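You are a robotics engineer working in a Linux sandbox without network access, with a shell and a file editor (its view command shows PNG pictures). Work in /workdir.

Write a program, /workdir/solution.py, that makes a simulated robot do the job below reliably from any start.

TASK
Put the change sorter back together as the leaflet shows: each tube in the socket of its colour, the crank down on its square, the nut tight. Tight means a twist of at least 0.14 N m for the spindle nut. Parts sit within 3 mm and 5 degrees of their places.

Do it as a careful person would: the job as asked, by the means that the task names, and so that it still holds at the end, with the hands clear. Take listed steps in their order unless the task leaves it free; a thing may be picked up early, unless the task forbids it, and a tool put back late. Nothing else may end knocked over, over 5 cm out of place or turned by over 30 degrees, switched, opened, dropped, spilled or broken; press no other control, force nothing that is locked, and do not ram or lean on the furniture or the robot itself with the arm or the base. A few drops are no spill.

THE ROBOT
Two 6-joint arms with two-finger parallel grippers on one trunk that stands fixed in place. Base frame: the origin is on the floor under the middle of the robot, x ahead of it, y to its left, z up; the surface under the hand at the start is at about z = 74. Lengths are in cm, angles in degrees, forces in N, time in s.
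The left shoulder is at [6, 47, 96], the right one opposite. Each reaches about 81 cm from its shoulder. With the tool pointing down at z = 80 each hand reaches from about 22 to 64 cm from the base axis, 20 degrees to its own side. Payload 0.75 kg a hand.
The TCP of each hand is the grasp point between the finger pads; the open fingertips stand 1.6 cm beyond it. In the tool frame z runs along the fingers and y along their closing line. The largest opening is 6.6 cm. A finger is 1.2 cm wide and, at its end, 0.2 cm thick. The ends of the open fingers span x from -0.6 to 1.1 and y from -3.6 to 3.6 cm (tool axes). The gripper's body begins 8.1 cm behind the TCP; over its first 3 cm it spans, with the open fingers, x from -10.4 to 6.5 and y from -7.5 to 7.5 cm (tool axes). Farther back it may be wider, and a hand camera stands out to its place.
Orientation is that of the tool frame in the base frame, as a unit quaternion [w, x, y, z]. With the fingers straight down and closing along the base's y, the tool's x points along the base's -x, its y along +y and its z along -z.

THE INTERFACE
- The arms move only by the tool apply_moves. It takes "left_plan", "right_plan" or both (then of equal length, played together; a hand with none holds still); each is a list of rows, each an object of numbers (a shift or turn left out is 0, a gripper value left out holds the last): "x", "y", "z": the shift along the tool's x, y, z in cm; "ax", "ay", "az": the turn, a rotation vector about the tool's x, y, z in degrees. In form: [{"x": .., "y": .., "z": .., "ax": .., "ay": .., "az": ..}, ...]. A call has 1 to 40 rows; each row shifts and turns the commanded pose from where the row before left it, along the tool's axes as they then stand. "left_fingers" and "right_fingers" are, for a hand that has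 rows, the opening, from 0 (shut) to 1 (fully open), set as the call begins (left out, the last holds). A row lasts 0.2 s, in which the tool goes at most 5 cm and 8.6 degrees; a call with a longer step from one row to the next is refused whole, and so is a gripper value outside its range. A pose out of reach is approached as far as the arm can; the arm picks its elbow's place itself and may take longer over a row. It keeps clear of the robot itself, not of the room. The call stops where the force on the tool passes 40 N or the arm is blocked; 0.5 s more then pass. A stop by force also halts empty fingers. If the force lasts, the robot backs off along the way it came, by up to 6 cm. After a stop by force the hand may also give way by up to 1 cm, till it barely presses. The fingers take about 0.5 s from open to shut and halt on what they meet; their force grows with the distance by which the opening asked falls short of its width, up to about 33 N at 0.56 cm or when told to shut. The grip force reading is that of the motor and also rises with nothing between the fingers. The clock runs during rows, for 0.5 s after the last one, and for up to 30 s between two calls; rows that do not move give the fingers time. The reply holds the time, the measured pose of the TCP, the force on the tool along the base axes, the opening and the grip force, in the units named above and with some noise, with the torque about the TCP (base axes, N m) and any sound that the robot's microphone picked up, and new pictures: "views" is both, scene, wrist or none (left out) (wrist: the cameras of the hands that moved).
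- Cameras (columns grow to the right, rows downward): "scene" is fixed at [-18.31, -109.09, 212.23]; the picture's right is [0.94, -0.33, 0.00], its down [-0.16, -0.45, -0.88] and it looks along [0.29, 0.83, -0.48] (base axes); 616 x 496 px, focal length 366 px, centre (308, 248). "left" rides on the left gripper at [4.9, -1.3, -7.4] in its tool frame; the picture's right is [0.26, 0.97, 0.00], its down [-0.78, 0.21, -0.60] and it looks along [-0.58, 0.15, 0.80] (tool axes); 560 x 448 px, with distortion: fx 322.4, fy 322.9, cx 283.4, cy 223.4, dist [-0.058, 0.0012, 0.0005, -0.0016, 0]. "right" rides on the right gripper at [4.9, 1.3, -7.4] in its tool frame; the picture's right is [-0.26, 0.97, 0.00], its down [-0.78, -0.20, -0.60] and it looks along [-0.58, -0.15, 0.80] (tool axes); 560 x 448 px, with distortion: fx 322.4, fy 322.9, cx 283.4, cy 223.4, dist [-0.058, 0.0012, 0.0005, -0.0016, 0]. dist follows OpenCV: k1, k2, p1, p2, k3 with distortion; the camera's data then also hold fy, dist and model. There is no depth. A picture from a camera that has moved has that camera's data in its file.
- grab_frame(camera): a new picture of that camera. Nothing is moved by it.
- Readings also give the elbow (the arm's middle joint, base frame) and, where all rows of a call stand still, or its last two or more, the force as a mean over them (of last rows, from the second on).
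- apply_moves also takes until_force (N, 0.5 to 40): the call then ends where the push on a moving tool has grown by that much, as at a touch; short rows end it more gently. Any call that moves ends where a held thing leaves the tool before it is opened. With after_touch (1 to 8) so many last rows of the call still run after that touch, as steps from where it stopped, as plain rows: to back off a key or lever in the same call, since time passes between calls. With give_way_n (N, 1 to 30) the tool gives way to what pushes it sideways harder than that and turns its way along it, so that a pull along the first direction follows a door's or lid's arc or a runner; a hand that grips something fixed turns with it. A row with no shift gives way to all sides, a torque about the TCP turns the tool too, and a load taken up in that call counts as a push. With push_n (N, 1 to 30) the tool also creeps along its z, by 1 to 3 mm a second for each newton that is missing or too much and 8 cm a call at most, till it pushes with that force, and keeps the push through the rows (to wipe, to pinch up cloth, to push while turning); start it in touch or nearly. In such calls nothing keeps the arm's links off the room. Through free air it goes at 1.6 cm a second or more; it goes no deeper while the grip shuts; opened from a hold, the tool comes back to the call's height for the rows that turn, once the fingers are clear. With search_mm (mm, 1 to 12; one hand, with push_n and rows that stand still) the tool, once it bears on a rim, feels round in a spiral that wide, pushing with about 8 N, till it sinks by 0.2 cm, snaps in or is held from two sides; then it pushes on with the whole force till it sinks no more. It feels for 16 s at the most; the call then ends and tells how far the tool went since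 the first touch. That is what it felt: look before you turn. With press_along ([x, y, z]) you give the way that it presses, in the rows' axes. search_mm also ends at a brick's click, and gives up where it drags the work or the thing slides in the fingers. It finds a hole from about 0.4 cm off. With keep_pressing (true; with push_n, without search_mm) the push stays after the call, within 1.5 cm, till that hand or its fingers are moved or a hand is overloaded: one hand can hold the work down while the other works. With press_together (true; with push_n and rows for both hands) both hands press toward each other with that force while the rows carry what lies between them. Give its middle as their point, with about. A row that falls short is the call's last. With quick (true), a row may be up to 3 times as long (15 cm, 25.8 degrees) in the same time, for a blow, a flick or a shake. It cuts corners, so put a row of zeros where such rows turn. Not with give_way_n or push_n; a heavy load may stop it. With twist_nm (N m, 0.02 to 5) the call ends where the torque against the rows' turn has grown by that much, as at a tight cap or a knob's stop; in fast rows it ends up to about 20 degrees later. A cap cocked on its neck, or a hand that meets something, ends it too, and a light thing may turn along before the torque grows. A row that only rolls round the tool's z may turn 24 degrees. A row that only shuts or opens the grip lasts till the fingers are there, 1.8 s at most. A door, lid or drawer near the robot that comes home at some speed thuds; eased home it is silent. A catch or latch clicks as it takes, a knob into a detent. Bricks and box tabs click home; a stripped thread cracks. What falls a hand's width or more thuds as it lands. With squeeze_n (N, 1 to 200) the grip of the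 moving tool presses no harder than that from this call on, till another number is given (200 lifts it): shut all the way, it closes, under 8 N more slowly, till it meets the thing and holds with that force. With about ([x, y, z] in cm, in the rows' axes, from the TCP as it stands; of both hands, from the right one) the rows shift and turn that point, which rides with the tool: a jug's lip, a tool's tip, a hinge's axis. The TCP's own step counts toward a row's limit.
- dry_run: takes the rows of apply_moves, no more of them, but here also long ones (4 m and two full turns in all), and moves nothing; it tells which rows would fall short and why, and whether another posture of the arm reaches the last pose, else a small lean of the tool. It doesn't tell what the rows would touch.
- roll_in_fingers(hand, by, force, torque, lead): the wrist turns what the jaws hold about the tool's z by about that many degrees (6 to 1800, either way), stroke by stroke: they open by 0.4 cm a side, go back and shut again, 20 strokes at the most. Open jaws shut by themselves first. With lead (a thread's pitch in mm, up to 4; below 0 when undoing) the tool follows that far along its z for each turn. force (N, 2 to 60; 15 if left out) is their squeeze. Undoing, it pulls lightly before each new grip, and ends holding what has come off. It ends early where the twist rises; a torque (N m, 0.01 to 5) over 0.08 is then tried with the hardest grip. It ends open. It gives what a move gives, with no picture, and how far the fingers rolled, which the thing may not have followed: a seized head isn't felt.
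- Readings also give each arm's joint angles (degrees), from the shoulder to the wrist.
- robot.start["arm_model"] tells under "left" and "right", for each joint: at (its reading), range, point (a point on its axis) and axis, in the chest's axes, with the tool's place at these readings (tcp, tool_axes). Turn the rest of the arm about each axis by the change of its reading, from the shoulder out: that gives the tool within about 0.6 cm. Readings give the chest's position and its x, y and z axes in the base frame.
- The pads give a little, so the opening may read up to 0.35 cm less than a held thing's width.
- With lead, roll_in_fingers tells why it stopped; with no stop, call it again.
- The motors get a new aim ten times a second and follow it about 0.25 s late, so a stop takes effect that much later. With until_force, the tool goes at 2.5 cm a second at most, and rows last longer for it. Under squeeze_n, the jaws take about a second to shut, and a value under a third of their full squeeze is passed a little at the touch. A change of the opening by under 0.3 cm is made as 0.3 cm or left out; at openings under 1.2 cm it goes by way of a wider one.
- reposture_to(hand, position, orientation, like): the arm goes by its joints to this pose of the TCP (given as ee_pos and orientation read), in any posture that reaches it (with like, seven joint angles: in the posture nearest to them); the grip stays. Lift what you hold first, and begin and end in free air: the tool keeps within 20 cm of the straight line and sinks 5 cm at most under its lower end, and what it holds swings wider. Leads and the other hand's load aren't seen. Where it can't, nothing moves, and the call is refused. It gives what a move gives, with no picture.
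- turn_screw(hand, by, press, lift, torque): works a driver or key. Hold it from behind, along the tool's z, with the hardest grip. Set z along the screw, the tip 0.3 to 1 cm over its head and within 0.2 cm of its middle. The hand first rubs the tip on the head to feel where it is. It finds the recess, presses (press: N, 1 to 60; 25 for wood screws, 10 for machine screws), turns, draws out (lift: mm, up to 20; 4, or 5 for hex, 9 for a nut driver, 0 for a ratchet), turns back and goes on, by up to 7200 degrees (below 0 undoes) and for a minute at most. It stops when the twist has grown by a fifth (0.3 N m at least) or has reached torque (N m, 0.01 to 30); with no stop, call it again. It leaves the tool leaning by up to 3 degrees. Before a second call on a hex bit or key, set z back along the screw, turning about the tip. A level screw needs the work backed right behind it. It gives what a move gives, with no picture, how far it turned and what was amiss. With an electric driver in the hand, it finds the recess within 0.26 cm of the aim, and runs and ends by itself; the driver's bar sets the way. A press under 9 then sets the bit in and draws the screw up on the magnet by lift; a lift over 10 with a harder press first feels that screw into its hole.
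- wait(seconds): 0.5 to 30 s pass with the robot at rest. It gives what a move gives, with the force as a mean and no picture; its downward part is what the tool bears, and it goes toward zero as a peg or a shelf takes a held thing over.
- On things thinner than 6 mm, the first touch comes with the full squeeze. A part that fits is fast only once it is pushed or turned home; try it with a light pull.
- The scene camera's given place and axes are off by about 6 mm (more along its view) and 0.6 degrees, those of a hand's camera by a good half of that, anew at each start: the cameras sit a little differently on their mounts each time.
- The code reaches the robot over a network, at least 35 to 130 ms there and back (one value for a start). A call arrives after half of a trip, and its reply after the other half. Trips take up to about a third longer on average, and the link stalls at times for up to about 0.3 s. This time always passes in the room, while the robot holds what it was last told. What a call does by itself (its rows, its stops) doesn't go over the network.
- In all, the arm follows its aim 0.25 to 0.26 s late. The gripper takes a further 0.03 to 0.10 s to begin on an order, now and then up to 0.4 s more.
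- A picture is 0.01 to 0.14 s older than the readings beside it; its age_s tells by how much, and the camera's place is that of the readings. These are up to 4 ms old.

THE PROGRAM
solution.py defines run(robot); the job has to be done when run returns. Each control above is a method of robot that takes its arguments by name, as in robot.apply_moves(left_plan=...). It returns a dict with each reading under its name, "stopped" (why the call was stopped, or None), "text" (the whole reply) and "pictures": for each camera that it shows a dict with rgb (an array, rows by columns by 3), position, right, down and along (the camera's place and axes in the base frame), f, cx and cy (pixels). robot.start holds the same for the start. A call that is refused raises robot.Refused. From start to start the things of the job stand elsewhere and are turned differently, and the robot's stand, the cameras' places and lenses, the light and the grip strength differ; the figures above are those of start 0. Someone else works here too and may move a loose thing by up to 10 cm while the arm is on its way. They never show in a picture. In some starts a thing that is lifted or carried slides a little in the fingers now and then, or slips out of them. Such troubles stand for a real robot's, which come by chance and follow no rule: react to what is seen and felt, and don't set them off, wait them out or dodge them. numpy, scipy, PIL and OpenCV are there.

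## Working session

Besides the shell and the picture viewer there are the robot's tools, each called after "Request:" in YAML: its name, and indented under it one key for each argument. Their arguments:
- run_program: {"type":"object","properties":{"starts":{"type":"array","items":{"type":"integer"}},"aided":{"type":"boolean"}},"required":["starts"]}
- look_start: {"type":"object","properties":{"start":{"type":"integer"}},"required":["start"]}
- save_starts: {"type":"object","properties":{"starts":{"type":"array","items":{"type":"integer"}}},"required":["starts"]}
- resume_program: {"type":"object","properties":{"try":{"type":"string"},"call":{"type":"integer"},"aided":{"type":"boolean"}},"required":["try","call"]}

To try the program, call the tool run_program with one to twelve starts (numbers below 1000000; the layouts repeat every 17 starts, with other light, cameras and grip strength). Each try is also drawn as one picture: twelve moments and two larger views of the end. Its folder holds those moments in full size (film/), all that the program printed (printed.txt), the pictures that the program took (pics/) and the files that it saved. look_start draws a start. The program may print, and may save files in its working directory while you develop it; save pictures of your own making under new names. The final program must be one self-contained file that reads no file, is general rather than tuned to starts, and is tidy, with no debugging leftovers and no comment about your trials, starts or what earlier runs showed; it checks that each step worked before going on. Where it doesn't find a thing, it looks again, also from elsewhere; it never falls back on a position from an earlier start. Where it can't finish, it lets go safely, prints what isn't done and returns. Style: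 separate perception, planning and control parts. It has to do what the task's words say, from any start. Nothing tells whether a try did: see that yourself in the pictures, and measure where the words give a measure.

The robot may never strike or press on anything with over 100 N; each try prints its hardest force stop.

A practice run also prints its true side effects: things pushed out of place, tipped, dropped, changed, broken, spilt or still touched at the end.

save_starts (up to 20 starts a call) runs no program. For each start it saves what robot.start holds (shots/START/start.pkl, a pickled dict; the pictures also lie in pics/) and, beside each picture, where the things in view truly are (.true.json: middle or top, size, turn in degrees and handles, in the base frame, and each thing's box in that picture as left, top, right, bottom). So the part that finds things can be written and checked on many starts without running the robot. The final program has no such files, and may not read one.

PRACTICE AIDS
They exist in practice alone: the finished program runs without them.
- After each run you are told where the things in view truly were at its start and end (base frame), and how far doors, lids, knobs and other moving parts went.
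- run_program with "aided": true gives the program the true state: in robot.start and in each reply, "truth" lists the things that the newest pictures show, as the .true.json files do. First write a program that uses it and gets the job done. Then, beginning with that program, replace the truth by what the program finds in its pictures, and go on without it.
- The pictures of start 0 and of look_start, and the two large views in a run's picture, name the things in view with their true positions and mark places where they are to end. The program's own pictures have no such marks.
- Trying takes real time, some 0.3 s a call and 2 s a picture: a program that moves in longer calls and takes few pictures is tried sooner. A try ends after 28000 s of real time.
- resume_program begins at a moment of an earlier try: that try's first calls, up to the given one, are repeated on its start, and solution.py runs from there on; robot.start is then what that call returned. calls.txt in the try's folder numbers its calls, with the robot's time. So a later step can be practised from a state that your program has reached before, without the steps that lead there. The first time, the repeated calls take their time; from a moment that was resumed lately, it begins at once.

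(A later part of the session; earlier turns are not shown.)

```bash
cd /workdir; cat src/d_world.py
```

```text
# =============================================================================
# Perception: where the hands and the parts truly are
# =============================================================================

TABLE_LEVEL = 74.0
WORK_AREA = np.array([[16, -56], [86, 62]])
TABLE_SPOTS = np.array([(x, y, 0) for x in np.arange(19, 83, 3.0) for y in np.arange(-52, 58, 3.0)])


def covariance(lengths, angles):
    """Covariance of a twist with these standard deviations."""
    return np.diag(np.r_[np.broadcast_to(lengths, 3), np.radians(np.broadcast_to(angles, 3))] ** 2)


def on_table(length, angle, pose=np.eye(4)):
    """Covariance of a part at this pose that may slide and turn on the table."""
    tilt = 0.05 if is_standing(pose) else 3
    carry = np.kron(np.eye(2), pose[:3, :3].T)
    return carry @ covariance((length, length, tilt / 20), (tilt, tilt, angle)) @ carry.T


def upright(pose):
    """The pose stood upright at z = 0."""
    return shift(*pose[:2, 3]) @ turn('z', yaw_of(pose))


def is_standing(pose):
    """Whether a part at this pose over the table stands on it as it should."""
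    return lean_of(pose) < 5 and abs(pose[2, 3]) < 0.2


class World:
    """A Kalman filter over the errors of both arms and the poses of the parts.

    Each pose is kept in the frame of its holder: the table, a hand or another part.
    """

    OFFSETS = np.array([1.3, 0.6, 0.6, 2.7, 2.2, 3.2])
    GIVE = np.array([0, 0.4, 0.6, 0.3, 0.3, 0])
    FLEX = np.array([0.1, 0.1, 0.12, 0.15, 0.15, 0.15])
    FLEX_TRAVEL = 40.0
    MODEL_ERROR = covariance(0.012, 0.12)
    TIP_ERROR = covariance((1.0, 1.0, 0.25), 90)       # how far the TCP is from where it is read

    def __init__(self, start):
        cameras = [hand + ' camera' for hand in HANDS]
        sizes = {**dict.fromkeys(HANDS, 18), **dict.fromkeys(['table', *cameras, *PARTS], 6)}
        ends = np.cumsum(list(sizes.values()))
        self.slots = {name: slice(end - size, end) for (name, size), end in zip(sizes.items(), ends)}
        self.spread = np.zeros((ends[-1],) * 2)
        self.linkages = {hand: Linkage(hand) for hand in HANDS}
        self.holders, self.poses, self.joints, self.openings = {}, {}, {}, {}
        self.put('table', None, shift(z=TABLE_LEVEL), covariance((0, 0, 0.3), 0))
        for hand, camera in zip(HANDS, cameras):
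            self.put(camera, hand, CAMERA_MOUNT[hand], covariance(0.25, 0.4))
            self.joints[hand] = read_joints(hand, start)
            self._block(hand)[:] = np.diag(np.r_[self.OFFSETS, self.GIVE, self.FLEX] ** 2)
            self.observe(None, hand, self.pose(hand), np.linalg.inv(self.TIP_ERROR))
        self.read(start)

    def _block(self, name):
        return self.spread[self.slots[name], self.slots[name]]

    def _map(self, name, rows):
        """Makes the errors of one name this linear function of all the errors."""
        change = np.eye(len(self.spread))
        change[self.slots[name]] = rows
        self.spread = change @ self.spread @ change.T

    def read(self, reply):
        """Takes in the readings of a reply."""
        for hand in HANDS:
            joints = read_joints(hand, reply)
            kept = np.exp(-np.abs(joints - self.joints[hand]).max() / self.FLEX_TRAVEL)
            self.linkages[hand].errors[2] *= kept
            self._map(hand, np.eye(len(self.spread))[self.slots[hand]] * np.repeat([1, 1, kept], 6)[:, None])
            self._block(hand)[12:, 12:] += np.diag(self.FLEX ** 2) * (1 - kept ** 2)
            self.joints[hand], self.openings[hand] = joints, reply[hand + '_gripper_width']

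    def locate(self, name):
        """A pose in the base frame, and the twist there that each of the errors gives it."""
        motion = np.zeros((6, len(self.spread)))
        if name is None:
            return np.eye(4), motion
        if name in HANDS:
            frames, pose = self.linkages[name].chain(self.joints[name])
            twists = joint_twists(frames)
            motion[:, self.slots[name]] = np.hstack([twists, twists * joint_loads(self.joints[name]), twists])
        else:
            holder, motion = self.locate(self.holders[name])
            pose = holder @ self.poses[name]
            motion[:, self.slots[name]] = adjoint(pose)
        return pose, motion

    def between(self, frame, name):
        """A pose in the frame of another, and the twist in its own axes that each error gives it."""
        (origin, origin_motion), (pose, motion) = self.locate(frame), self.locate(name)
        return inverse(origin) @ pose, adjoint(inverse(pose)) @ (motion - origin_motion)

    def pose(self, name, frame=None):
        return self.between(frame, name)[0]

    def doubt(self, name, frame=None):
        """Covariance of a pose in the frame of another."""
        motion = self.between(frame, name)[1]
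        return motion @ self.spread @ motion.T

    def knows(self, name):
        """Whether the place of a thing, and of all that holds it, is known."""
        return name is None or name in HANDS or (name in self.holders and self.knows(self.holders[name]))

    def parts(self):
        return [name for name in PARTS if self.knows(name)]

    def put(self, name, holder, pose, spread):
        self.holders[name], self.poses[name] = holder, pose
        self._map(name, 0)
        self._block(name)[:] = spread

    def forget(self, name):
        del self.holders[name], self.poses[name]

    def loosen(self, name, spread):
        self._block(name)[:] += spread

    def play(self, name, slide, give=0.0):
        """Covariance of how a held part slides and swings on the pads, and how they give."""
        carry = adjoint(inverse(self.poses[name]) @ shift(z=0.7))
        return carry @ covariance((slide, give, slide), (10 * give, 25 * slide, 10 * give)) @ carry.T

    def hand_over(self, name, holder, spread):
        """Gives a part, where it is, to another holder."""
        self.poses[name], motion = self.between(holder, name)
        self.holders[name] = holder
        self._map(name, motion)
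        self.loosen(name, spread)

    def observe(self, frame, name, pose, information, gradient=0):
        """Takes in what is known of a pose in the frame of another."""
        total, identity = np.zeros(len(self.spread)), np.eye(len(self.spread))
        for _ in range(3):
            estimate, motion = self.between(frame, name)
            pull = motion.T @ (gradient - information @ pose_twist(inverse(pose) @ estimate))
            damping = np.linalg.inv(identity + self.spread @ motion.T @ information @ motion)
            step = damping @ (self.spread @ pull - total)
            total += step
            for hand in HANDS:
                self.linkages[hand].errors += step[self.slots[hand]].reshape(3, 6)
            for body in self.poses:
                self.poses[body] = self.poses[body] @ twist_pose(step[self.slots[body]])
        spread = damping @ self.spread
        self.spread = (spread + spread.T) / 2

    def take_in(self, hand, name, sighting):
        """Takes in a sighting by a hand's camera, trusting it no more than the models deserve."""
        share = np.linalg.inv(np.eye(6) + sighting.information @ self.MODEL_ERROR)
        self.observe(hand + ' camera', name, sighting.pose, share @ sighting.information, share @ sighting.gradient)

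    def balls(self, hand):
        """Centres and radii of balls that cover an arm, without its fingers."""
        return self.linkages[hand].balls(self.joints[hand], BODY_BALLS)


def is_good(seen):
    return seen is not None and seen.edges > 0.42 and seen.colours > np.interp(seen.edges, [0.45, 0.6], [0.5, 0.25])


def is_bad(seen):
    if seen.shown < 0.55:
        return seen.shown > 0.3 and seen.edges < 0.25
    return seen.edges < 0.4 or (seen.edges < 0.55 and seen.colours < 0.25)


def worth_of(seen):
    return seen.edges * seen.colours * seen.shown ** 0.3


def in_line_with(shape, pose, bodies):
    """Those of the bodies, in a camera's frame, that may hide some of a body at this pose."""
    middle, chosen = transform(pose, shape.centre[None])[0], []
    for body, place in bodies:
        centre = transform(place, body.centre[None])[0]
        nearest = middle * np.clip(centre @ middle / (middle @ middle), 0, 1)
        if np.linalg.norm(centre - nearest) < shape.radius + body.radius:
            chosen.append((body, place))
    return chosen


class Search:
    """Seeks a lost part in any pose, on the table or on other things, in pictures from different places."""

    # camera: its pose over the table; rays: to the patches of the part's key colour; areas: theirs, at 1 cm;
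    # channels: how blue the bare table looks, the saturation and the brightness, each by a telling difference.
    View = namedtuple('View', 'picture camera rays areas channels')
    # host: what holds the part, if it has fallen into a seat, else the table.
    Fit = namedtuple('Fit', 'worth pose host sure')
    CAMERA_ERROR, GUESS_ERROR = covariance(0.12, 0.3), covariance(0.3, 4)

    def __init__(self, world, name, random):
        self.world, self.part, self.random = world, PARTS[name], random
        self.seats = [SEATS[name], STAND_SEAT] if name == 'shield' else [SEATS[name]]
        self.origin = self.focus = transform(world.pose(name, 'table'), self.part.shape.centre[None])[0]
        self.views, self.bodies, self.leads = [], [], []
        rolls = range(0, 360 if self.part.symmetry == 360 else 181, 30)
        pitches = (0, -22, 22) if self.part.symmetry > 90 else (0,)
        self.turns = np.array([turn('z', yaw) @ turn('y', pitch) @ turn('x', roll)
                               for yaw, pitch, roll in product(range(0, 360, 20), pitches, rolls)])

    def likely_places(self, count):
        """Points over the table, round and under the focus, at which to look for the part."""
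        return np.c_[self.random.normal(self.focus[:2], 4.5, (count, 2)), self.random.uniform(1, self.focus[2] + 2, count)]

    def others(self, view, pose):
        """The known parts that may hide the lost one at this pose, in the camera's frame."""
        table = inverse(view.camera)
        return in_line_with(self.part.shape, table @ pose, [(shape, table @ place) for shape, place in self.bodies])

    def room(self, points):
        """Least distance from the points to the table and to the known parts."""
        return min(points[:, 2].min(),
                   *(shape.distance(transform(inverse(pose), points)).min() for shape, pose in self.bodies))

    def view_of(self, picture):
        camera = self.world.pose(picture.hand + ' camera', 'table')
        bare = np.isinf(picture.cover).astype(np.uint8)
        for shape, pose in self.bodies:
            points = transform(inverse(camera) @ pose, shape.samples)
            if unit(points)[:, 2].max() > 0.55:
                cv2.fillConvexPoly(bare, cv2.convexHull(picture.lens.project(points).astype(np.int32)), 0)
        bare = cv2.erode(bare, np.ones((7, 7), np.uint8))
        middles, areas = (np.concatenate([column[:6] for column in columns]) for columns in
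                          zip(picture.blobs(self.part.key[0]), picture.blobs(self.part.key[0], bare)))
        red, green, blue = cv2.split(cv2.GaussianBlur(picture.image, (0, 0), 1.5))
        channels = cv2.merge([np.where(bare, (blue - red) / (red + green + blue + 1e-3), np.nan) / 0.012,
                              picture.hsv[..., 1] / 0.06, np.log(picture.hsv[..., 2] + 0.02) / 0.5])
        return self.View(picture, camera, unit(picture.lens.rays(middles)) @ camera[:3, :3].T,
                         areas / picture.lens.focal.prod(), channels)

    def seeds(self):
        """Points, with their covariances, at which the newest rays cross earlier ones; the likeliest first."""
        new, slack, crossings = self.views[0], self.part.key[2] + 0.2, []
        for old in self.views[1:]:
            eyes = np.array([new.camera[:3, 3], old.camera[:3, 3]])
            for i, j in product(range(len(new.rays)), range(len(old.rays))):
                rays = np.array([new.rays[i], old.rays[j]])
                across = np.eye(3) - rays[:, None] * rays[:, :, None]
                doubt = np.linalg.pinv(across.sum(0))
                point = doubt @ np.einsum('kij,kj->i', across, eyes)
                miss = np.linalg.norm(across[0] @ (point - eyes[0]))
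                shares = np.array([new.areas[i], old.areas[j]]) * ((point - eyes) ** 2).sum(1) / self.part.patch
                if (rays[0] @ rays[1] < 0.98 and miss < 1.5 * slack and -2 < point[2] < 24 and shares.max() > 0.1
                        and (point[:2] > WORK_AREA[0] - 5).all() and (point[:2] < WORK_AREA[1] + 5).all()):
                    cost = (miss / slack + np.abs(np.log(shares)).mean() + abs(self.room(point[None]) - 1.5) / 3
                            + np.linalg.norm((point - self.origin)[:2]) / 12)
                    crossings.append((cost, point, doubt * slack ** 2))
        seeds = []
        for _, point, doubt in sorted(crossings, key=lambda crossing: crossing[0]):
            if all(np.linalg.norm(point - other) > 2 * slack for other, _ in seeds):
                seeds.append((point, doubt))
        return seeds[:3]

    def marks_worth(self, view, pose):
        """How well a picture shows the marks of the part at this pose; below 0 if they are lacking."""
        lens, pose, worth = view.picture.lens, inverse(view.camera) @ pose, 0
        for channel, higher, lower, normals in self.part.marks:
            points = transform(pose, np.array([higher, lower]))
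            shown = (((unit(inverse(pose)[:3, 3] - higher) * normals).sum(1) > 0.4)
                     & lens.sees(points, view.picture.cover).all(0))
            first, second = sample(view.channels, lens.project(points))[..., channel]
            worth += 0.3 * np.nansum(np.clip(first - second - 0.25, -1, 1)[shown]) / max(shown.sum(), 4)
        return worth

    def guesses(self, point, doubt):
        """The poses about a seed, with their covariances, that best match the newest picture."""
        shape, key, view = self.part.shape, shift(*self.part.key[1]), self.views[0]
        poses = shift(*point) @ self.turns @ inverse(key)
        lowest = transform(poses, shape.samples)[..., 2].min(1)
        guesses = []
        for pose in poses[lowest > -0.2 * shape.radius - 1.5 * doubt[2, 2] ** 0.5]:
            spread = covariance(0, 9)
            spread[:3, :3] = pose[:3, :3].T @ doubt @ pose[:3, :3]
            spread = adjoint(key) @ spread @ adjoint(key).T
            near, score = seek_outline(shape, inverse(view.camera) @ pose, spread, view.picture,
                                       self.others(view, pose), self.random)
            guesses.append((score + self.marks_worth(view, view.camera @ near), view.camera @ near, spread))
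        return [guess[1:] for guess in sorted(guesses, key=lambda guess: -guess[0])[:16]]

    def refine(self, pose, spread, homes):
        """Fits a guess to all the pictures, twice over."""
        shape = self.part.shape
        for widening in (1, 0.3):
            doubt, sightings = widening * spread, []
            for view in self.views[::-1]:
                expected, doubt = inverse(view.camera) @ pose, doubt + self.CAMERA_ERROR
                others = self.others(view, pose)
                near, score = seek_outline(shape, expected, doubt, view.picture, others, self.random)
                seen = fit_outline(shape, near, expected, doubt, view.picture, others) if np.isfinite(score) else None
                sightings += [seen] if seen else []
                if is_good(seen):
                    pose, doubt = view.camera @ seen.pose, np.linalg.inv(np.linalg.inv(doubt) + seen.information)
        marks = sum(self.marks_worth(view, pose) for view in self.views)
        worths = np.array([worth_of(seen) for seen in sightings if is_good(seen)])
        host = next((host for host, home in homes.items()
                     if gap(home, pose)[0] < 0.5 and lean_of(pose) < 8), 'table')
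        marked = marks > 0.08 or not self.part.marks or host != 'table'
        sure = (worths > 0.36).sum() >= 2 if marked else marks >= 0 and (worths > 0.55).sum() >= 3
        self.log.append((marks, sightings))
        return self.Fit(marks + sum(map(worth_of, sightings)) + 0.03 * pose[2, 2], pose, host,
                        sure and not any(map(is_bad, sightings)))

    def add(self, picture):
        """Takes in a picture; returns the fit of the part, once it is sure."""
        world = self.world
        self.bodies = [(PARTS[name].shape, world.pose(name, 'table')) for name in world.parts()]
        self.views = [self.view_of(picture), *self.views[:2]]
        homes = {seat.host: world.pose(seat.host, 'table') @ seat.pose for seat in self.seats if world.knows(seat.host)}
        guesses = [(pose, self.GUESS_ERROR) for pose in (*homes.values(), *self.leads)]
        guesses += [guess for seed in self.seeds() for guess in self.guesses(*seed)]
        self.log = []
        fits = [self.refine(*guess, homes) for guess in guesses]
        self.log = list(zip(fits, self.log))
        fits = [fit for fit in sorted(fits, key=lambda fit: -fit.worth)
                if fit.worth > 0.7 and abs(self.room(transform(fit.pose, self.part.shape.edges[:, :3]))) < 0.5]
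        self.leads = [fit.pose for fit in fits[:3]]
        self.focus = transform(fits[0].pose, self.part.shape.centre[None])[0] if fits else self.origin
        return fits[0] if fits and fits[0].sure else None


class Vision:
    """Finds the parts in the hand cameras' pictures and keeps the world up to date."""

    def __init__(self, world, start):
        self.world = world
        self.lenses = {hand: Lens(start['pictures'][hand]) for hand in HANDS}
        self.greys = {hand: [] for hand in HANDS}
        self.misses = dict.fromkeys(PARTS, 0)
        self.last_poses = {'base': shift(45, 0, TABLE_LEVEL)}
        self.searches = {}
        self.fitted = {}        # the parts that are done, with the poses on the base in which they were left
        self.random = np.random.default_rng(0)
        world.put('shield', 'stand', STAND_SEAT.pose, covariance((0.3, 0.05, 0.03), (2, 0.3, 0.5)))
        self.log = []

    def develop(self, hand, data):
        """The picture that a hand's camera has just taken, by the table's colour in its first ones."""
        lens, rgb, greys, cover = self.lenses[hand], data['rgb'], self.greys[hand], self.cover(hand)
        if len(greys) < 5:
            spots = transform(self.world.pose('table', hand + ' camera'), TABLE_SPOTS[TABLE_SPOTS[:, 0] < 68])
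            spots = spots[lens.sees(spots, cover) & (np.linalg.norm(spots, axis=1) > 25)]
            if len(spots) > 35:
                greys.append(np.median(sample(cv2.blur(rgb, (5, 5)), lens.project(spots)[None])[0], 0))
        return Picture(hand, lens, rgb, np.median(greys or rgb[np.isinf(cover)], 0), cover)

    def cover(self, hand):
        """Depth of the robot at each pixel of a hand's camera."""
        world, camera = self.world, hand + ' camera'
        centres, radii = world.balls(OTHER_HAND[hand])
        return self.lenses[hand].cover([(world.pose(each, camera), world.openings[each]) for each in HANDS], 3,
                                       zip(transform(inverse(world.pose(camera)), centres), radii))

    def calibrate(self, picture):
        """Finds how the camera sits on its hand from the empty fingers."""
        world, hand = self.world, picture.hand
        fingers, expected = Fingers(world.openings[hand]), world.pose(hand, hand + ' camera')
        spread = world.doubt(hand, hand + ' camera') + World.MODEL_ERROR
        picture.cover = np.full_like(picture.cover, np.inf)
        pose, _ = seek_outline(fingers, expected, spread, picture, (), self.random)
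        sighting = fit_outline(fingers, pose, expected, spread, picture, (), (12, 6, 3))
        if sighting and sighting.edges > 0.5:
            world.take_in(hand, hand, sighting)
        picture.cover = self.cover(hand)

    def others(self, picture, name, pose):
        """The parts that may hide some of a part at this pose, in the camera's frame."""
        world = self.world
        places = {other: world.pose(other, picture.hand + ' camera') for other in world.parts() if other != name}
        places.update({other: pose @ world.poses[other] for other in world.poses if world.holders[other] == name})
        return in_line_with(PARTS[name].shape, pose, [(PARTS[other].shape, place) for other, place in places.items()])

    def sight(self, picture, name, slack=0):
        """Fits a known part to the picture, near where it is thought to be."""
        camera, shape = picture.hand + ' camera', PARTS[name].shape
        expected = self.world.pose(name, camera)
        spread = self.world.doubt(name, camera) + 4 * World.MODEL_ERROR + slack
        others = self.others(picture, name, expected)
        pose, score = seek_outline(shape, expected, spread, picture, others, self.random)
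        return fit_outline(shape, pose, expected, spread, picture, others) if np.isfinite(score) else None

    def track(self, picture, name):
        """Follows a part; tells if it is where it should be, or None if the picture cannot tell."""
        world = self.world
        if np.linalg.norm(world.pose(name, picture.hand + ' camera')[:3, 3]) > 62:
            return None
        seen = self.sight(picture, name)
        if seen is None or seen.shown < 0.12:
            return None
        if name not in self.fitted and (seen.edges < 0.58 or not is_good(seen)):
            holder = world.holders[name]
            slack = (world.play(name, 0.3, 0.03) if holder in HANDS else
                     on_table(0.8, 6, world.poses[name]) if holder == 'table' else covariance(0.35, 5))
            loose = self.sight(picture, name, slack)
            if is_good(loose) and loose.shown > 0.3 and loose.edges > seen.edges + 0.09:
                world.loosen(name, slack)
                seen = loose
        self.log.append((picture.hand, name, seen))
        if is_good(seen):
            world.take_in(picture.hand, name, seen)
            return True
        return False if is_bad(seen) else None

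    def seeds(self, picture, name, level):
        """Places at this level over the table, not yet taken, at which the picture shows a part's key colour."""
        world, colour = self.world, PARTS[name].key[0]
        camera = world.pose(picture.hand + ' camera', 'table')
        middles, areas = picture.blobs(colour)
        rays = picture.lens.rays(middles) @ camera[:3, :3].T
        depths = (level - camera[2, 3]) / np.minimum(rays[:, 2], -1e-3)
        places = camera[:3, 3] + depths[:, None] * rays
        shares = areas * (depths / picture.lens.focal[0]) ** 2 / PARTS[name].patch
        usable = ((depths < 70) & (shares > 0.15) & (shares < 3.5)
                  & ((places[:, :2] > WORK_AREA[0]) & (places[:, :2] < WORK_AREA[1])).all(1))
        for other in world.parts():
            if other != name:
                local, shape = transform(world.pose('table', other), places), PARTS[other].shape
                usable &= ((local < shape.low - 0.3) | (local > shape.high + 0.3))[:, :2].any(1)
        return places[usable][:4]

    def guesses(self, picture, name):
        """Poses on the table near which a part may stand; one that was lost may not have moved."""
        part, key = PARTS[name], np.array(PARTS[name].key[1])
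        for place, yaw in product(self.seeds(picture, name, key[2]), range(0, part.symmetry, 20)):
            yield shift(*place) @ turn('z', yaw) @ shift(*-key)
        if name in self.last_poses:
            yield upright(self.last_poses[name])

    def discover(self, picture, name):
        """The best sighting of a part anywhere on the table."""
        part, camera = PARTS[name], picture.hand + ' camera'
        table, table_doubt = self.world.pose('table', camera), self.world.doubt('table', camera)
        key, slack, guesses = shift(*part.key[1]), part.key[2], []
        for guess in self.guesses(picture, name):
            carry, ray = adjoint(inverse(guess)), unit(inverse(table @ guess @ key)[:3, 3])
            free = carry @ table_doubt @ carry.T + on_table(30, 9, guess)
            across = (np.eye(3) - np.outer(ray, ray)) @ adjoint(inverse(key))[:3] / slack
            spread = np.linalg.inv(np.linalg.inv(free) + across.T @ across)
            others = self.others(picture, name, table @ guess)
            guesses.append((*seek_outline(part.shape, table @ guess, spread, picture, others, self.random),
                            spread, others))
        sightings = []
        for pose, _, spread, others in sorted(guesses, key=lambda guess: -guess[1])[:3]:
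            pose, _ = seek_outline(part.shape, pose, spread / 3, picture, others, self.random)
            sightings.append(fit_outline(part.shape, pose, pose, spread, picture, others))
        return max(filter(None, sightings), key=worth_of, default=None)

    def find(self, picture, name):
        """Seeks a part anywhere on the table; tells if it was found."""
        world, seen = self.world, self.discover(picture, name)
        shown, colours = (0.4, 0.5) if name == 'base' else (0.8, 0.7)
        if not is_good(seen) or seen.shown < shown or seen.colours < colours:
            return False
        world.put(name, 'table', upright(world.pose(picture.hand + ' camera', 'table') @ seen.pose), on_table(20, 30))
        world.take_in(picture.hand, name, seen)
        return True

    def retrieve(self, picture, name):
        """Goes on with the search for a lost part; tells if it was found."""
        fit = self.searches[name].add(picture)
        if fit:
            if fit.host == 'table' and is_standing(fit.pose):
                self.world.put(name, 'table', upright(fit.pose), on_table(0.3, 3))
            else:
                self.world.put(name, fit.host, self.world.pose('table', fit.host) @ fit.pose, covariance(0.2, 2.5))
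            del self.searches[name]
            note('found', name, fit.host, fit.pose[:3, 3], 'z', fit.pose[:3, 2], 'yaw', yaw_of(fit.pose), fit.worth)
        return bool(fit)

    def lose(self, name):
        """Forgets where a part is; one that can be picked up may have come to lie in any pose."""
        note('lose', name)
        world = self.world
        poses = {each: world.pose(each) for each in world.parts()}
        if name in SEATS:
            self.searches[name] = Search(world, name, self.random)
        world.forget(name)
        self.last_poses.update({each: pose for each, pose in poses.items() if not world.knows(each)})
        self.misses[name] = 0

    def update(self, pictures):
        """Follows the known parts and seeks the missing ones; returns the names of those seen."""
        world, verdicts = self.world, {}
        for picture in pictures:
            for name in PARTS:
                if world.knows(name):
                    verdicts.setdefault(name, []).append(self.track(picture, name))
                elif name not in (*world.poses, *self.searches) and (name == 'base' or world.knows('base')):
                    verdicts.setdefault(name, []).append(self.find(picture, name) or None)
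            for name in list(self.searches) if world.knows('base') else ():
                verdicts.setdefault(name, []).append(self.retrieve(picture, name) or None)
        if 'rail' in self.fitted and any(verdicts.get('rail', ())):
            verdicts['base'].append(True)       # the rail shows where the base is, which it largely hides
        for name, verdict in verdicts.items():
            self.misses[name] = 0 if any(verdict) else self.misses[name] + verdict.count(False)
        return {name for name, verdict in verdicts.items() if any(verdict)}
```

```bash
cd /workdir; cat src/e_planning.py src/f_control.py
```

```text
# =============================================================================
# Planning
# =============================================================================

APPROACH = 7.0      # how far behind a grasp the hand stops to look
LIFT = 4.0          # how far a part is lifted from where it stood
HOVER = 1.2         # how far above its first touch a part is held to be looked at
OPEN_ROOM = 2.2     # how far from everything a hand stays while it travels
STROKE_WORTH = 800  # the cost of a stroke, times its span

# The spans of distance, and of angle from the vertical, from which to look.
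ViewStyle = namedtuple('ViewStyle', 'distances slants may_stay')
SURVEY_VIEW = ViewStyle((38, 46), (0, 30), False)
CLOSE_VIEW = ViewStyle((22, 36), (5, 35), False)
SEARCH_VIEW = ViewStyle((28, 40), (20, 45), False)
SIDE_VIEW = ViewStyle((20, 42), (35, 75), True)

# offset: how the part's frame is turned, by its symmetry or by tipping it, for the grasp;
# passing: a pose in the air, and the transfer by which the other hand takes the part on from there.
Transfer = namedtuple('Transfer', 'cost hand grasp offset seat passing', defaults=[None] * 5)
NO_TRANSFER = Transfer(np.inf)


class Obstacles:
    """The table, and the bodies and balls that a hand has to keep clear of.

    table is the level of its top, and front the least x to which it is known to reach.
    """

    def __init__(self, table, bodies, balls=None, front=-np.inf):
        self.table, self.bodies, self.balls, self.front = table, bodies, balls, front

    def clearance(self, centres, radii):
        """Least gap, up to 3 cm, that each set of balls leaves to the obstacles."""
        points = centres.reshape(-1, 3)
        radii = np.broadcast_to(radii, centres.shape[:-1]).ravel()
        gaps = np.minimum(points[:, 2] - self.table + 0.4 - radii, 3.0)
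        for shape, pose in self.bodies:
            local = transform(inverse(pose), points)
            near = np.flatnonzero(((local > shape.low - 3 - radii[:, None])
                                   & (local < shape.high + 3 + radii[:, None])).all(1))
            gaps[near] = np.minimum(gaps[near], shape.distance(local[near]) - radii[near])
        if self.balls is not None:
            for centre, radius in zip(*self.balls):
                gaps = np.minimum(gaps, np.linalg.norm(points - centre, axis=1) - radii - radius - 3.0)
        return gaps.reshape(centres.shape[:-1]).min(-1)

    def hides(self, points, eye):
        """Which of the points something hides from the eye."""
        rays = unit(eye - points)
        hidden = np.zeros(len(points), bool)
        for shape, pose in self.bodies:
            local = transform(inverse(pose), np.vstack([points + 0.5 * rays, eye]))
            hidden |= shape.hides(local[:-1], local[-1])
        if self.balls is not None:
            offsets = self.balls[0][:, None] - points
            along = np.clip((offsets * rays).sum(2), 0, np.linalg.norm(eye - points, axis=1))
            misses = np.linalg.norm(offsets - along[..., None] * rays, axis=2)
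            hidden |= (misses < self.balls[1][:, None] + 0.4).any(0)
        return hidden

    def arm_clearance(self, linkage, joints, carried):
        return self.clearance(*linkage.balls(joints, carried))


def equivalents(pose, period):
    """The pose turned about its z by each multiple of the period."""
    return pose @ turn('z', np.arange(0, 360, period))


def station_costs(linkage, grasps, poses, rise, obstacles=None, letting_go=False, leeway=0.0):
    """Cost of each grasp (rows) on a part at each pose (columns), with the way to and from it.

    It is high near the ends of the arm's reach and near obstacles, and infinite beyond the leeway.
    """
    tools = poses[None] @ np.array([grasp.pose for grasp in grasps])[:, None]
    joints = linkage.solve(np.array([tools, tools @ shift(z=-2.5), tools @ shift(z=-APPROACH), shift(z=rise) @ tools]))
    margin = np.minimum(joint_margin(joints) + 10 * leeway, 2 * (spare_reach(joints) + leeway))
    costs = np.where(margin > 0.3, 12 / (np.maximum(margin, 0) + 1) + (joints[..., 3] / 90) ** 2, np.inf).max(0)
    if obstacles is not None:
        openings = np.array([release_opening(grasp.width) if letting_go else grasp.opening for grasp in grasps])
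        for opening in np.unique(openings):
            chosen = np.isfinite(costs) & (openings == opening)[:, None]
            room = obstacles.arm_clearance(linkage, joints[:, chosen], hand_balls(opening)).min(0)
            costs[chosen] += np.where(room + leeway > 0.02, 4 * np.maximum(1 - room / 0.8, 0) ** 2, np.inf)
    return costs


def release_opening(width):
    return max(width + 0.6, 1.3)


def rise_over(seat):
    """How far above its place a part is held to be looked at."""
    return max([ledge.height for ledge in seat.ledges], default=0) + HOVER


def seat_costs(linkage, grasps, host, seat, obstacles=None, leeway=0.0):
    """Cost of each grasp (rows) at each of a seat's equal places (columns).

    Also the span of the clockwise stroke that is best made from there, which is none without a thread.
    """
    lowest = seat.slide - seat.thread
    targets = equivalents(host @ seat.pose @ shift(z=lowest), seat.turns) @ seat.stance
    costs = station_costs(linkage, grasps, targets, rise_over(seat) - lowest, obstacles, True, leeway)
    if not seat.thread:
        return costs + seat.awkwardness, np.zeros_like(costs)
    spans = np.arange(0, 181, seat.turns)
    worst = np.maximum.accumulate([np.roll(costs, span // seat.turns, 1) for span in spans])[spans >= 40]
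    totals = STROKE_WORTH / spans[spans >= 40, None, None] + 2 * worst
    return totals.min(0), spans[spans >= 40][totals.argmin(0)]


def looking_ahead(linkages, host, seat, next_part, next_seat):
    """The seat, with the cost of each of its equal places for the part that goes onto this one."""
    costs = np.array([min(seat_costs(linkage, next_part.grasps, place, next_seat)[0].min() for linkage in linkages)
                      for place in equivalents(host @ seat.pose, seat.turns)]).clip(0, 20)
    return seat._replace(awkwardness=costs - costs.min())


def cheapest(transfers):
    return min([NO_TRANSFER, *transfers], key=lambda transfer: transfer.cost)


def plan_picks(linkage, part, pose, obstacles, tips=(0,)):
    """The ways, best first, in which a hand can pick a part up, tipping it by one of the tips."""
    offsets = np.concatenate(equivalents(about((0, 0, STRIP_LEVEL), turn('x', tips))[:, None], part.symmetry))
    costs = station_costs(linkage, part.grasps, pose @ offsets, LIFT, obstacles) + lean_of(offsets) / 2
    picks = [Transfer(row.min() / 2 + grasp.cost, linkage.hand, grasp, offsets[row.argmin()])
             for grasp, row in zip(part.grasps, costs) if np.isfinite(row.min())]
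    return sorted(picks, key=lambda pick: pick.cost)


def plan_transfer(linkages, part, pose, host, seat, obstacles, tips=(0,)):
    """The best hand and grasp to take a part from its pose to a seat."""
    transfers = []
    for linkage in linkages:
        picks = plan_picks(linkage, part, pose, obstacles, tips)
        if picks:
            costs = seat_costs(linkage, [pick.grasp for pick in picks], host, seat, obstacles)[0].min(1)
            transfers += [pick._replace(cost=pick.cost + cost, seat=seat) for pick, cost in zip(picks, costs)]
    return cheapest(transfers)


def hand_gaps(first, second):
    """The gap that two hands leave between them, for each first (rows) and each second grasp (columns)."""
    balls = hand_balls(3.0, coarse=True)
    these, those = (transform(np.array([grasp.pose for grasp in grasps]), balls[:, :3]) for grasps in (first, second))
    return np.array([(np.linalg.norm(those[:, :, None] - centres, axis=3) - balls[:, 3:] - balls[:, 3]).min((1, 2))
                     for centres in these])


def plan_passing(linkages, part, pose, host, seat, obstacles, tips=(0,)):
    """A transfer in which one hand picks a part up and passes it to the other."""
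    meetings = np.concatenate([equivalents(shift(x, y, obstacles.table + 17), ROUND)
                               for x, y in product((24, 30), (-8, 0, 8))])
    transfers = []
    for giver, taker in permutations(linkages):
        picks = plan_picks(giver, part, pose, obstacles, tips)
        ends = seat_costs(taker, part.grasps, host, seat, obstacles)[0].min(1) + [grasp.cost for grasp in part.grasps]
        gives, takes = [pick.grasp for pick in picks], [grasp for grasp, end in zip(part.grasps, ends) if end < np.inf]
        if not (gives and takes):
            continue
        giving = station_costs(giver, gives, meetings, 0) + [[pick.cost] for pick in picks]
        taking = station_costs(taker, takes, meetings, LIFT) + ends[ends < np.inf, None]
        pairs = np.argwhere(hand_gaps(gives, takes) > 3.0)
        totals = giving[pairs[:, 0]] + taking[pairs[:, 1]]
        for pair, k in zip(*np.unravel_index(np.argsort(totals, None)[:600], totals.shape)):
            i, j = pairs[pair]
            held = giver.solve(meetings[k] @ gives[i].pose)
            beside = Obstacles(obstacles.table, obstacles.bodies, giver.balls(held, hand_balls(0, coarse=True)))
            coming = taker.solve(meetings[k] @ takes[j].pose @ shift(z=-APPROACH))
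            if (beside.arm_clearance(taker, coming, hand_balls(takes[j].opening)) > OPEN_ROOM + 0.4
                    and obstacles.clearance(transform(meetings[k], part.shape.samples), 0) > OPEN_ROOM + 0.6):
                second = Transfer(0, taker.hand, takes[j], np.eye(4), seat)
                transfers.append(picks[i]._replace(cost=totals[pair, k], seat=seat, passing=(meetings[k], second)))
                break
    return cheapest(transfers)


def free_spots(part, obstacles, random):
    """Poses on the table, in its frame and in no order, where a part can stand with room all round."""
    spots = np.array([(x, y, 0) for x in np.arange(max(obstacles.front + 3, 27), 58, 2) for y in range(-42, 43, 2)])
    extent = np.linalg.norm(part.shape.samples[:, :2], axis=1).max()
    room = Obstacles(0, obstacles.bodies).clearance((spots + [0, 0, obstacles.table + 1])[:, None], extent)
    return shift(*random.permutation(spots[room > np.interp(extent, [3, 7], [2.9, 1.2])]).T)


def plan_relay(linkages, part, pose, host, seat, obstacles, random):
    """A transfer to a spot on the table from which a second one reaches the seat."""
    table, spots = shift(z=obstacles.table), free_spots(part, obstacles, random)
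    between_arms = sorted(spots[35:], key=lambda spot: spot[0, 3] + 1.2 * abs(spot[1, 3]))[:70:2]
    spots = equivalents(np.reshape([*spots[:35], *between_arms], (-1, 1, 4, 4)), ROUND)
    legs = np.full((2, spots.shape[0] * spots.shape[1]), np.inf)
    for linkage in linkages:
        ends = (station_costs(linkage, part.grasps, equivalents(pose, part.symmetry), LIFT, obstacles),
                seat_costs(linkage, part.grasps, host, seat, obstacles)[0])
        for leg, end in zip(legs, ends):
            costs = end.min(1) + [grasp.cost for grasp in part.grasps]
            chosen = [i for i in np.argsort(costs)[:40] if np.isfinite(costs[i])]
            if chosen:
                middle = station_costs(linkage, [part.grasps[i] for i in chosen], table @ np.concatenate(spots), LIFT)
                np.minimum(leg, (middle + costs[chosen, None]).min(0), out=leg)
    totals = legs.reshape(2, len(spots), -1, part.symmetry // ROUND).min(2).sum(0)
    best = NO_TRANSFER
    for i in np.argsort(totals.min(1))[:12]:
        spot = spots[i, totals[i].argmin()]
        first = plan_transfer(linkages, part, pose, table, Seat('table', spot, part.symmetry), obstacles)
        cost = max(first.cost, plan_transfer(linkages, part, table @ spot, host, seat, obstacles).cost)
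        if cost < best.cost:
            best = first._replace(cost=cost)
    return best


def table_seats(part, tilts, obstacles, random, count):
    """Seats at so many free spots of the table, turned every way, for a part at each of the tilts."""
    spots = np.concatenate(equivalents(free_spots(part, obstacles, random)[:count, None], 30))
    return [Seat('table', spot, 360, stance=stance) for stance, spot in product(part.shape.resting(tilts), spots)]


def plan_set_down(linkage, grasp, seats, obstacles):
    """The best of these seats on the table for a part that is held by this grasp."""
    if not seats:
        return NO_TRANSFER
    places = shift(z=obstacles.table) @ np.array([seat.pose @ seat.stance for seat in seats])
    costs = station_costs(linkage, [grasp], places, LIFT, obstacles, True)[0] + lean_of(places) / 15
    return Transfer(costs.min(), linkage.hand, grasp, seat=seats[costs.argmin()])


def plan_righting(linkages, part, pose, obstacles, random):
    """A transfer that sets a fallen part on its foot or, failing that, lays it so that the next one can."""
    def laying(pose, seats):
        transfers = []
        for linkage in linkages:
            for pick in plan_picks(linkage, part, pose, obstacles)[:24]:
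                end = plan_set_down(linkage, pick.grasp, seats, obstacles)
                transfers.append(pick._replace(cost=pick.cost + end.cost, seat=end.seat))
        return cheapest(transfers)

    footings = table_seats(part, part.righting.tilts, obstacles, random, 8)
    best = laying(pose, footings)
    sides = table_seats(part, part.righting.sides, obstacles, random, 20) if best.cost > 15 else []
    for _ in range(8 if sides else 0):
        turning = laying(pose, [sides[i] for i in random.permutation(len(sides))[:12]])
        if turning.hand:
            then = laying(shift(z=obstacles.table) @ turning.seat.pose @ turning.seat.stance, footings)
            best = cheapest([best, turning._replace(cost=turning.cost + then.cost)])
    return best


def plan_route(linkage, start, goal, carried, obstacles):
    """Way points in joint angles that lead clear of the obstacles to the goal, or None."""
    def room(first, second):
        return obstacles.arm_clearance(linkage, linkage.line(first, second, 1.5, 5.0), carried).min()

    def gateways(joints):
        """Postures in the open that are easily reached from this one."""
        tool, here = linkage.tool(joints), obstacles.arm_clearance(linkage, joints, carried)
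        inward = unit(SHOULDER[linkage.hand][:2] - tool[:2, 3])
        options = linkage.solve(np.array([shift(*(back * inward), up) @ tool @ shift(z=-draw)
                                          for up, back, draw in product((0, 3, 7, 12, 18, 26), (0, 7, 16), (0, 6))]))
        options[0] = joints
        options = options[joint_margin(options) > min(joint_margin(joints) - 0.1, 1)]
        options = options[obstacles.arm_clearance(linkage, options, carried) > OPEN_ROOM + 0.2]
        return [option for option in options if room(joints, option) > min(here - 0.35, 1.5)]

    def effort(route):
        """How far the joints go, and how far the tool gets above the table and towards its edge."""
        stops = np.array([start, *route, goal])
        x, _, z = linkage.tool(np.linspace(stops[:-1], stops[1:], 4))[..., :3, 3].T
        return (np.linalg.norm(np.diff(stops, axis=0)[:, :5], axis=1).sum()
                + 2 * z.mean() + 15 * np.maximum(obstacles.front + 7 - x, 0).mean())

    routes = sorted(map(list, product(gateways(start), gateways(goal))), key=effort)
    routes = routes[:20] + routes[20::5] + [[out, resting_joints(linkage), into] for out, into in routes[::11]]
    for route in routes:
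        if all(room(first, second) > OPEN_ROOM for first, second in zip(route, route[1:])):
            return route + [goal]
    return None


def resting_joints(linkage):
    return linkage.solve(shift(24, 48 * SIDE[linkage.hand], 108) @ DOWN)


def plan_view(linkage, joints, lens, points, weights, style, obstacles, random, across=None):
    """Joint angles, best first, at which the hand's camera sees the most of the points.

    With across, the place of another camera, views that cross its line of sight are preferred.
    """
    count, middle = 5000, np.average(points, 0, weights)
    aims = points[random.choice(len(points), count, p=weights / weights.sum())]
    aims += random.uniform(0, 1, (count, 1)) * (middle - aims)
    cameras = (shift(*aims.T) @ turn('z', random.uniform(0, 360, count))
               @ turn('y', 180 - random.uniform(*style.slants, count))
               @ turn('z', random.uniform(0, 360, count))
               @ shift(z=-random.uniform(*style.distances, count))
               @ turn('x', random.uniform(-18, 4, count)))
    mount = CAMERA_MOUNT[linkage.hand]
    angles = linkage.solve(cameras @ inverse(mount))
    usable = (joint_margin(angles) > 8) & (cameras[:, 0, 3] > 22) & (np.abs(cameras[:, 1, 3]) < 58)
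    usable[usable] = obstacles.arm_clearance(linkage, angles[usable], hand_balls(FULL_OPENING)) > 2.9
    angles = angles[usable]
    if style.may_stay and obstacles.arm_clearance(linkage, joints, hand_balls(FULL_OPENING)) > 2.0:
        angles = np.vstack([angles, joints])
    cameras = linkage.tool(angles) @ mount

    sights = cameras[:, None, :3, 3] - points
    ranges = np.linalg.norm(sights, axis=2)
    slants = np.degrees(np.arccos(sights[..., 2] / ranges))
    fingers = lens.cover([(inverse(mount), FULL_OPENING)], 12)
    worth = (weights * lens.sees(transform(inverse(cameras), points), fingers, 15)
             * np.minimum(style.distances[0] / ranges, 1) * (slants < style.slants[1] + 18))
    travel = np.abs(angles - joints).max(1, initial=0)
    ease = np.where(travel > 0, 1 - travel / 500, 1.2)
    if across is not None:
        crossing = np.cross(unit(cameras[:, :3, 3] - middle), unit(across - middle))
        ease *= 0.3 + np.linalg.norm(crossing, axis=1)
    scores = {i: ease[i] * (worth[i] * ~obstacles.hides(points, cameras[i, :3, 3])).sum()
              for i in np.argsort(-worth.sum(1) * ease)[:60]}
    return [angles[i] for i in sorted(scores, key=scores.get, reverse=True)[:6]]


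# =============================================================================
# Control
# =============================================================================

HARDEST = 200       # the squeeze that sets the fingers no limit


class Trouble(Exception):
    """A step did not go as planned, and may be tried again."""


class Defeat(Exception):
    """The job cannot be finished."""


class Arm:
    """Drives one soft arm in joint angles, making up for its sag and its friction."""

    SAG = np.array([0, 1.3, 0.5, 0, 0, 0])
    FRICTION = np.array([0.25, 0.3, 0.3, 0.2, 0.25, 0.2])
    LOADED_FRICTION = np.array([0, 0.5, 0.25, 0, 0, 0])
    MOST_LAG = np.array([1.0, 0.4])
    COMMAND_LOW = np.array([-174, -103, 15, -174, -104, -174])
    COMMAND_HIGH = np.array([174, 69.8, 177, 174, 125, 174])

    def __init__(self, robot, hand, on_reply):
        self.robot, self.hand, self.on_reply = robot, hand, on_reply
        self.nominal = Linkage(hand)
        # By joint: what its sag and its friction differ from the model, and the covariance of the two.
        self.lags = np.zeros((6, 2))
        self.lag_spread = np.tile(np.diag([0.3, 0.15]) ** 2, (6, 1, 1))
        self.reply = robot.start
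        self.command = self.joints = read_joints(hand, robot.start)

    def note(self, reply):
        self.reply, self.joints = reply, read_joints(self.hand, reply)
        self.opening = reply[self.hand + '_gripper_width']
        self.on_reply(reply)

    def _command_for(self, joints, heading=0):
        loads = joint_loads(joints)
        sag = self.SAG * loads + self.lags[:, 0]
        friction = self.FRICTION + self.LOADED_FRICTION * np.abs(loads) + self.lags[:, 1]
        return np.clip(joints - sag + friction * heading, self.COMMAND_LOW, self.COMMAND_HIGH)

    def _learn(self, start, goal, heading):
        """Corrects each moved joint's sag and friction by where it came to rest."""
        travel, miss, stretch = np.abs(goal - start), self.joints - goal, self.nominal.stretch(goal)
        # A nearly straight arm stops short of stretching out, which tells nothing about its joints.
        miss -= np.interp(goal[2], [40, 55], [1, 0]) * (miss @ stretch) * stretch
        self.lag_spread += np.diag([0.2, 0.06]) ** 2 * min(travel[:5].max() / 40 + 0.004, 1)
        for joint in np.flatnonzero(np.abs(heading) == 1):
            row, spread = np.array([1, -heading[joint]]), self.lag_spread[joint]
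            gain = spread @ row / (row @ spread @ row + 0.17 ** 2)
            self.lags[joint] = np.clip(self.lags[joint] + gain * np.clip(miss[joint], -1, 1), -self.MOST_LAG, self.MOST_LAG)
            self.lag_spread[joint] -= np.outer(gain, row @ spread)

    def take_over(self):
        """Sets the commanded pose outright, to where it holds the arm as it stands."""
        self.command = self._command_for(self.joints)
        pose = self.nominal.tool(self.command)
        orientation = np.roll(Rotation.from_matrix(pose[:3, :3]).as_quat(), 1)
        try:
            self.note(self.robot.reposture_to(hand=self.hand, position=pose[:3, 3].tolist(),
                                              orientation=orientation.tolist()))
        except self.robot.Refused:
            self.command = self.joints

    def _rows_to(self, command):
        """Rows from the last commanded pose to this one."""
        rows = []
        for joints in self.nominal.line(self.command, command, 4.8, 8.3):
            twist = pose_twist(inverse(self.nominal.tool(self.command)) @ self.nominal.tool(joints))
            values = np.r_[twist[:3], np.degrees(twist[3:])].tolist()
            rows.append(dict(zip(('x', 'y', 'z', 'ax', 'ay', 'az'), values)))
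            self.command = joints
        return rows

    def _send(self, rows, **options):
        for first in range(0, len(rows), 40):
            last = first + 40 >= len(rows)
            chosen = {key: value for key, value in options.items() if last or key != 'views'}
            try:
                self.note(self.robot.apply_moves(**{self.hand + '_plan': rows[first:first + 40]}, **chosen))
                stop = self.reply['stopped'] or ('out of reach' in self.reply['text'] and 'a row fell short')
            except self.robot.Refused as refusal:
                stop = refusal
            if stop:
                self.take_over()
                raise Trouble(f'the {self.hand} arm was stopped ({stop})')

    def follow(self, path, dwell=1, learn=True, relax=True, **options):
        """Moves through these joint angles, one to a row, then eases off so that no joint creeps on."""
        start, rows, heading = self.joints, [], np.zeros(6)
        for previous, joints in zip([start, *path], path):
            heading = np.clip(heading + (joints - previous) / 0.12, -1, 1)
            rows += self._rows_to(self._command_for(joints, heading))
        rows += [{}] * dwell
        if relax:
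            rows += self._rows_to(self._command_for(path[-1]))
        self._send(rows, **options)
        if learn:
            self._learn(start, path[-1], heading)

    def hold(self, rows=1, **options):
        """Stands still for some rows."""
        self._send([{}] * rows, **options)

    def set_fingers(self, opening, **options):
        self.hold(3, **{self.hand + '_fingers': min(opening / FULL_OPENING, 1.0)}, **options)

    def shut(self, squeeze=HARDEST):
        self.set_fingers(0, squeeze_n=squeeze)

    def twist(self):
        """The torque about the vertical on the tool, with the joints' friction in it."""
        return self.reply[self.hand + '_wrist_torque'][2]
```

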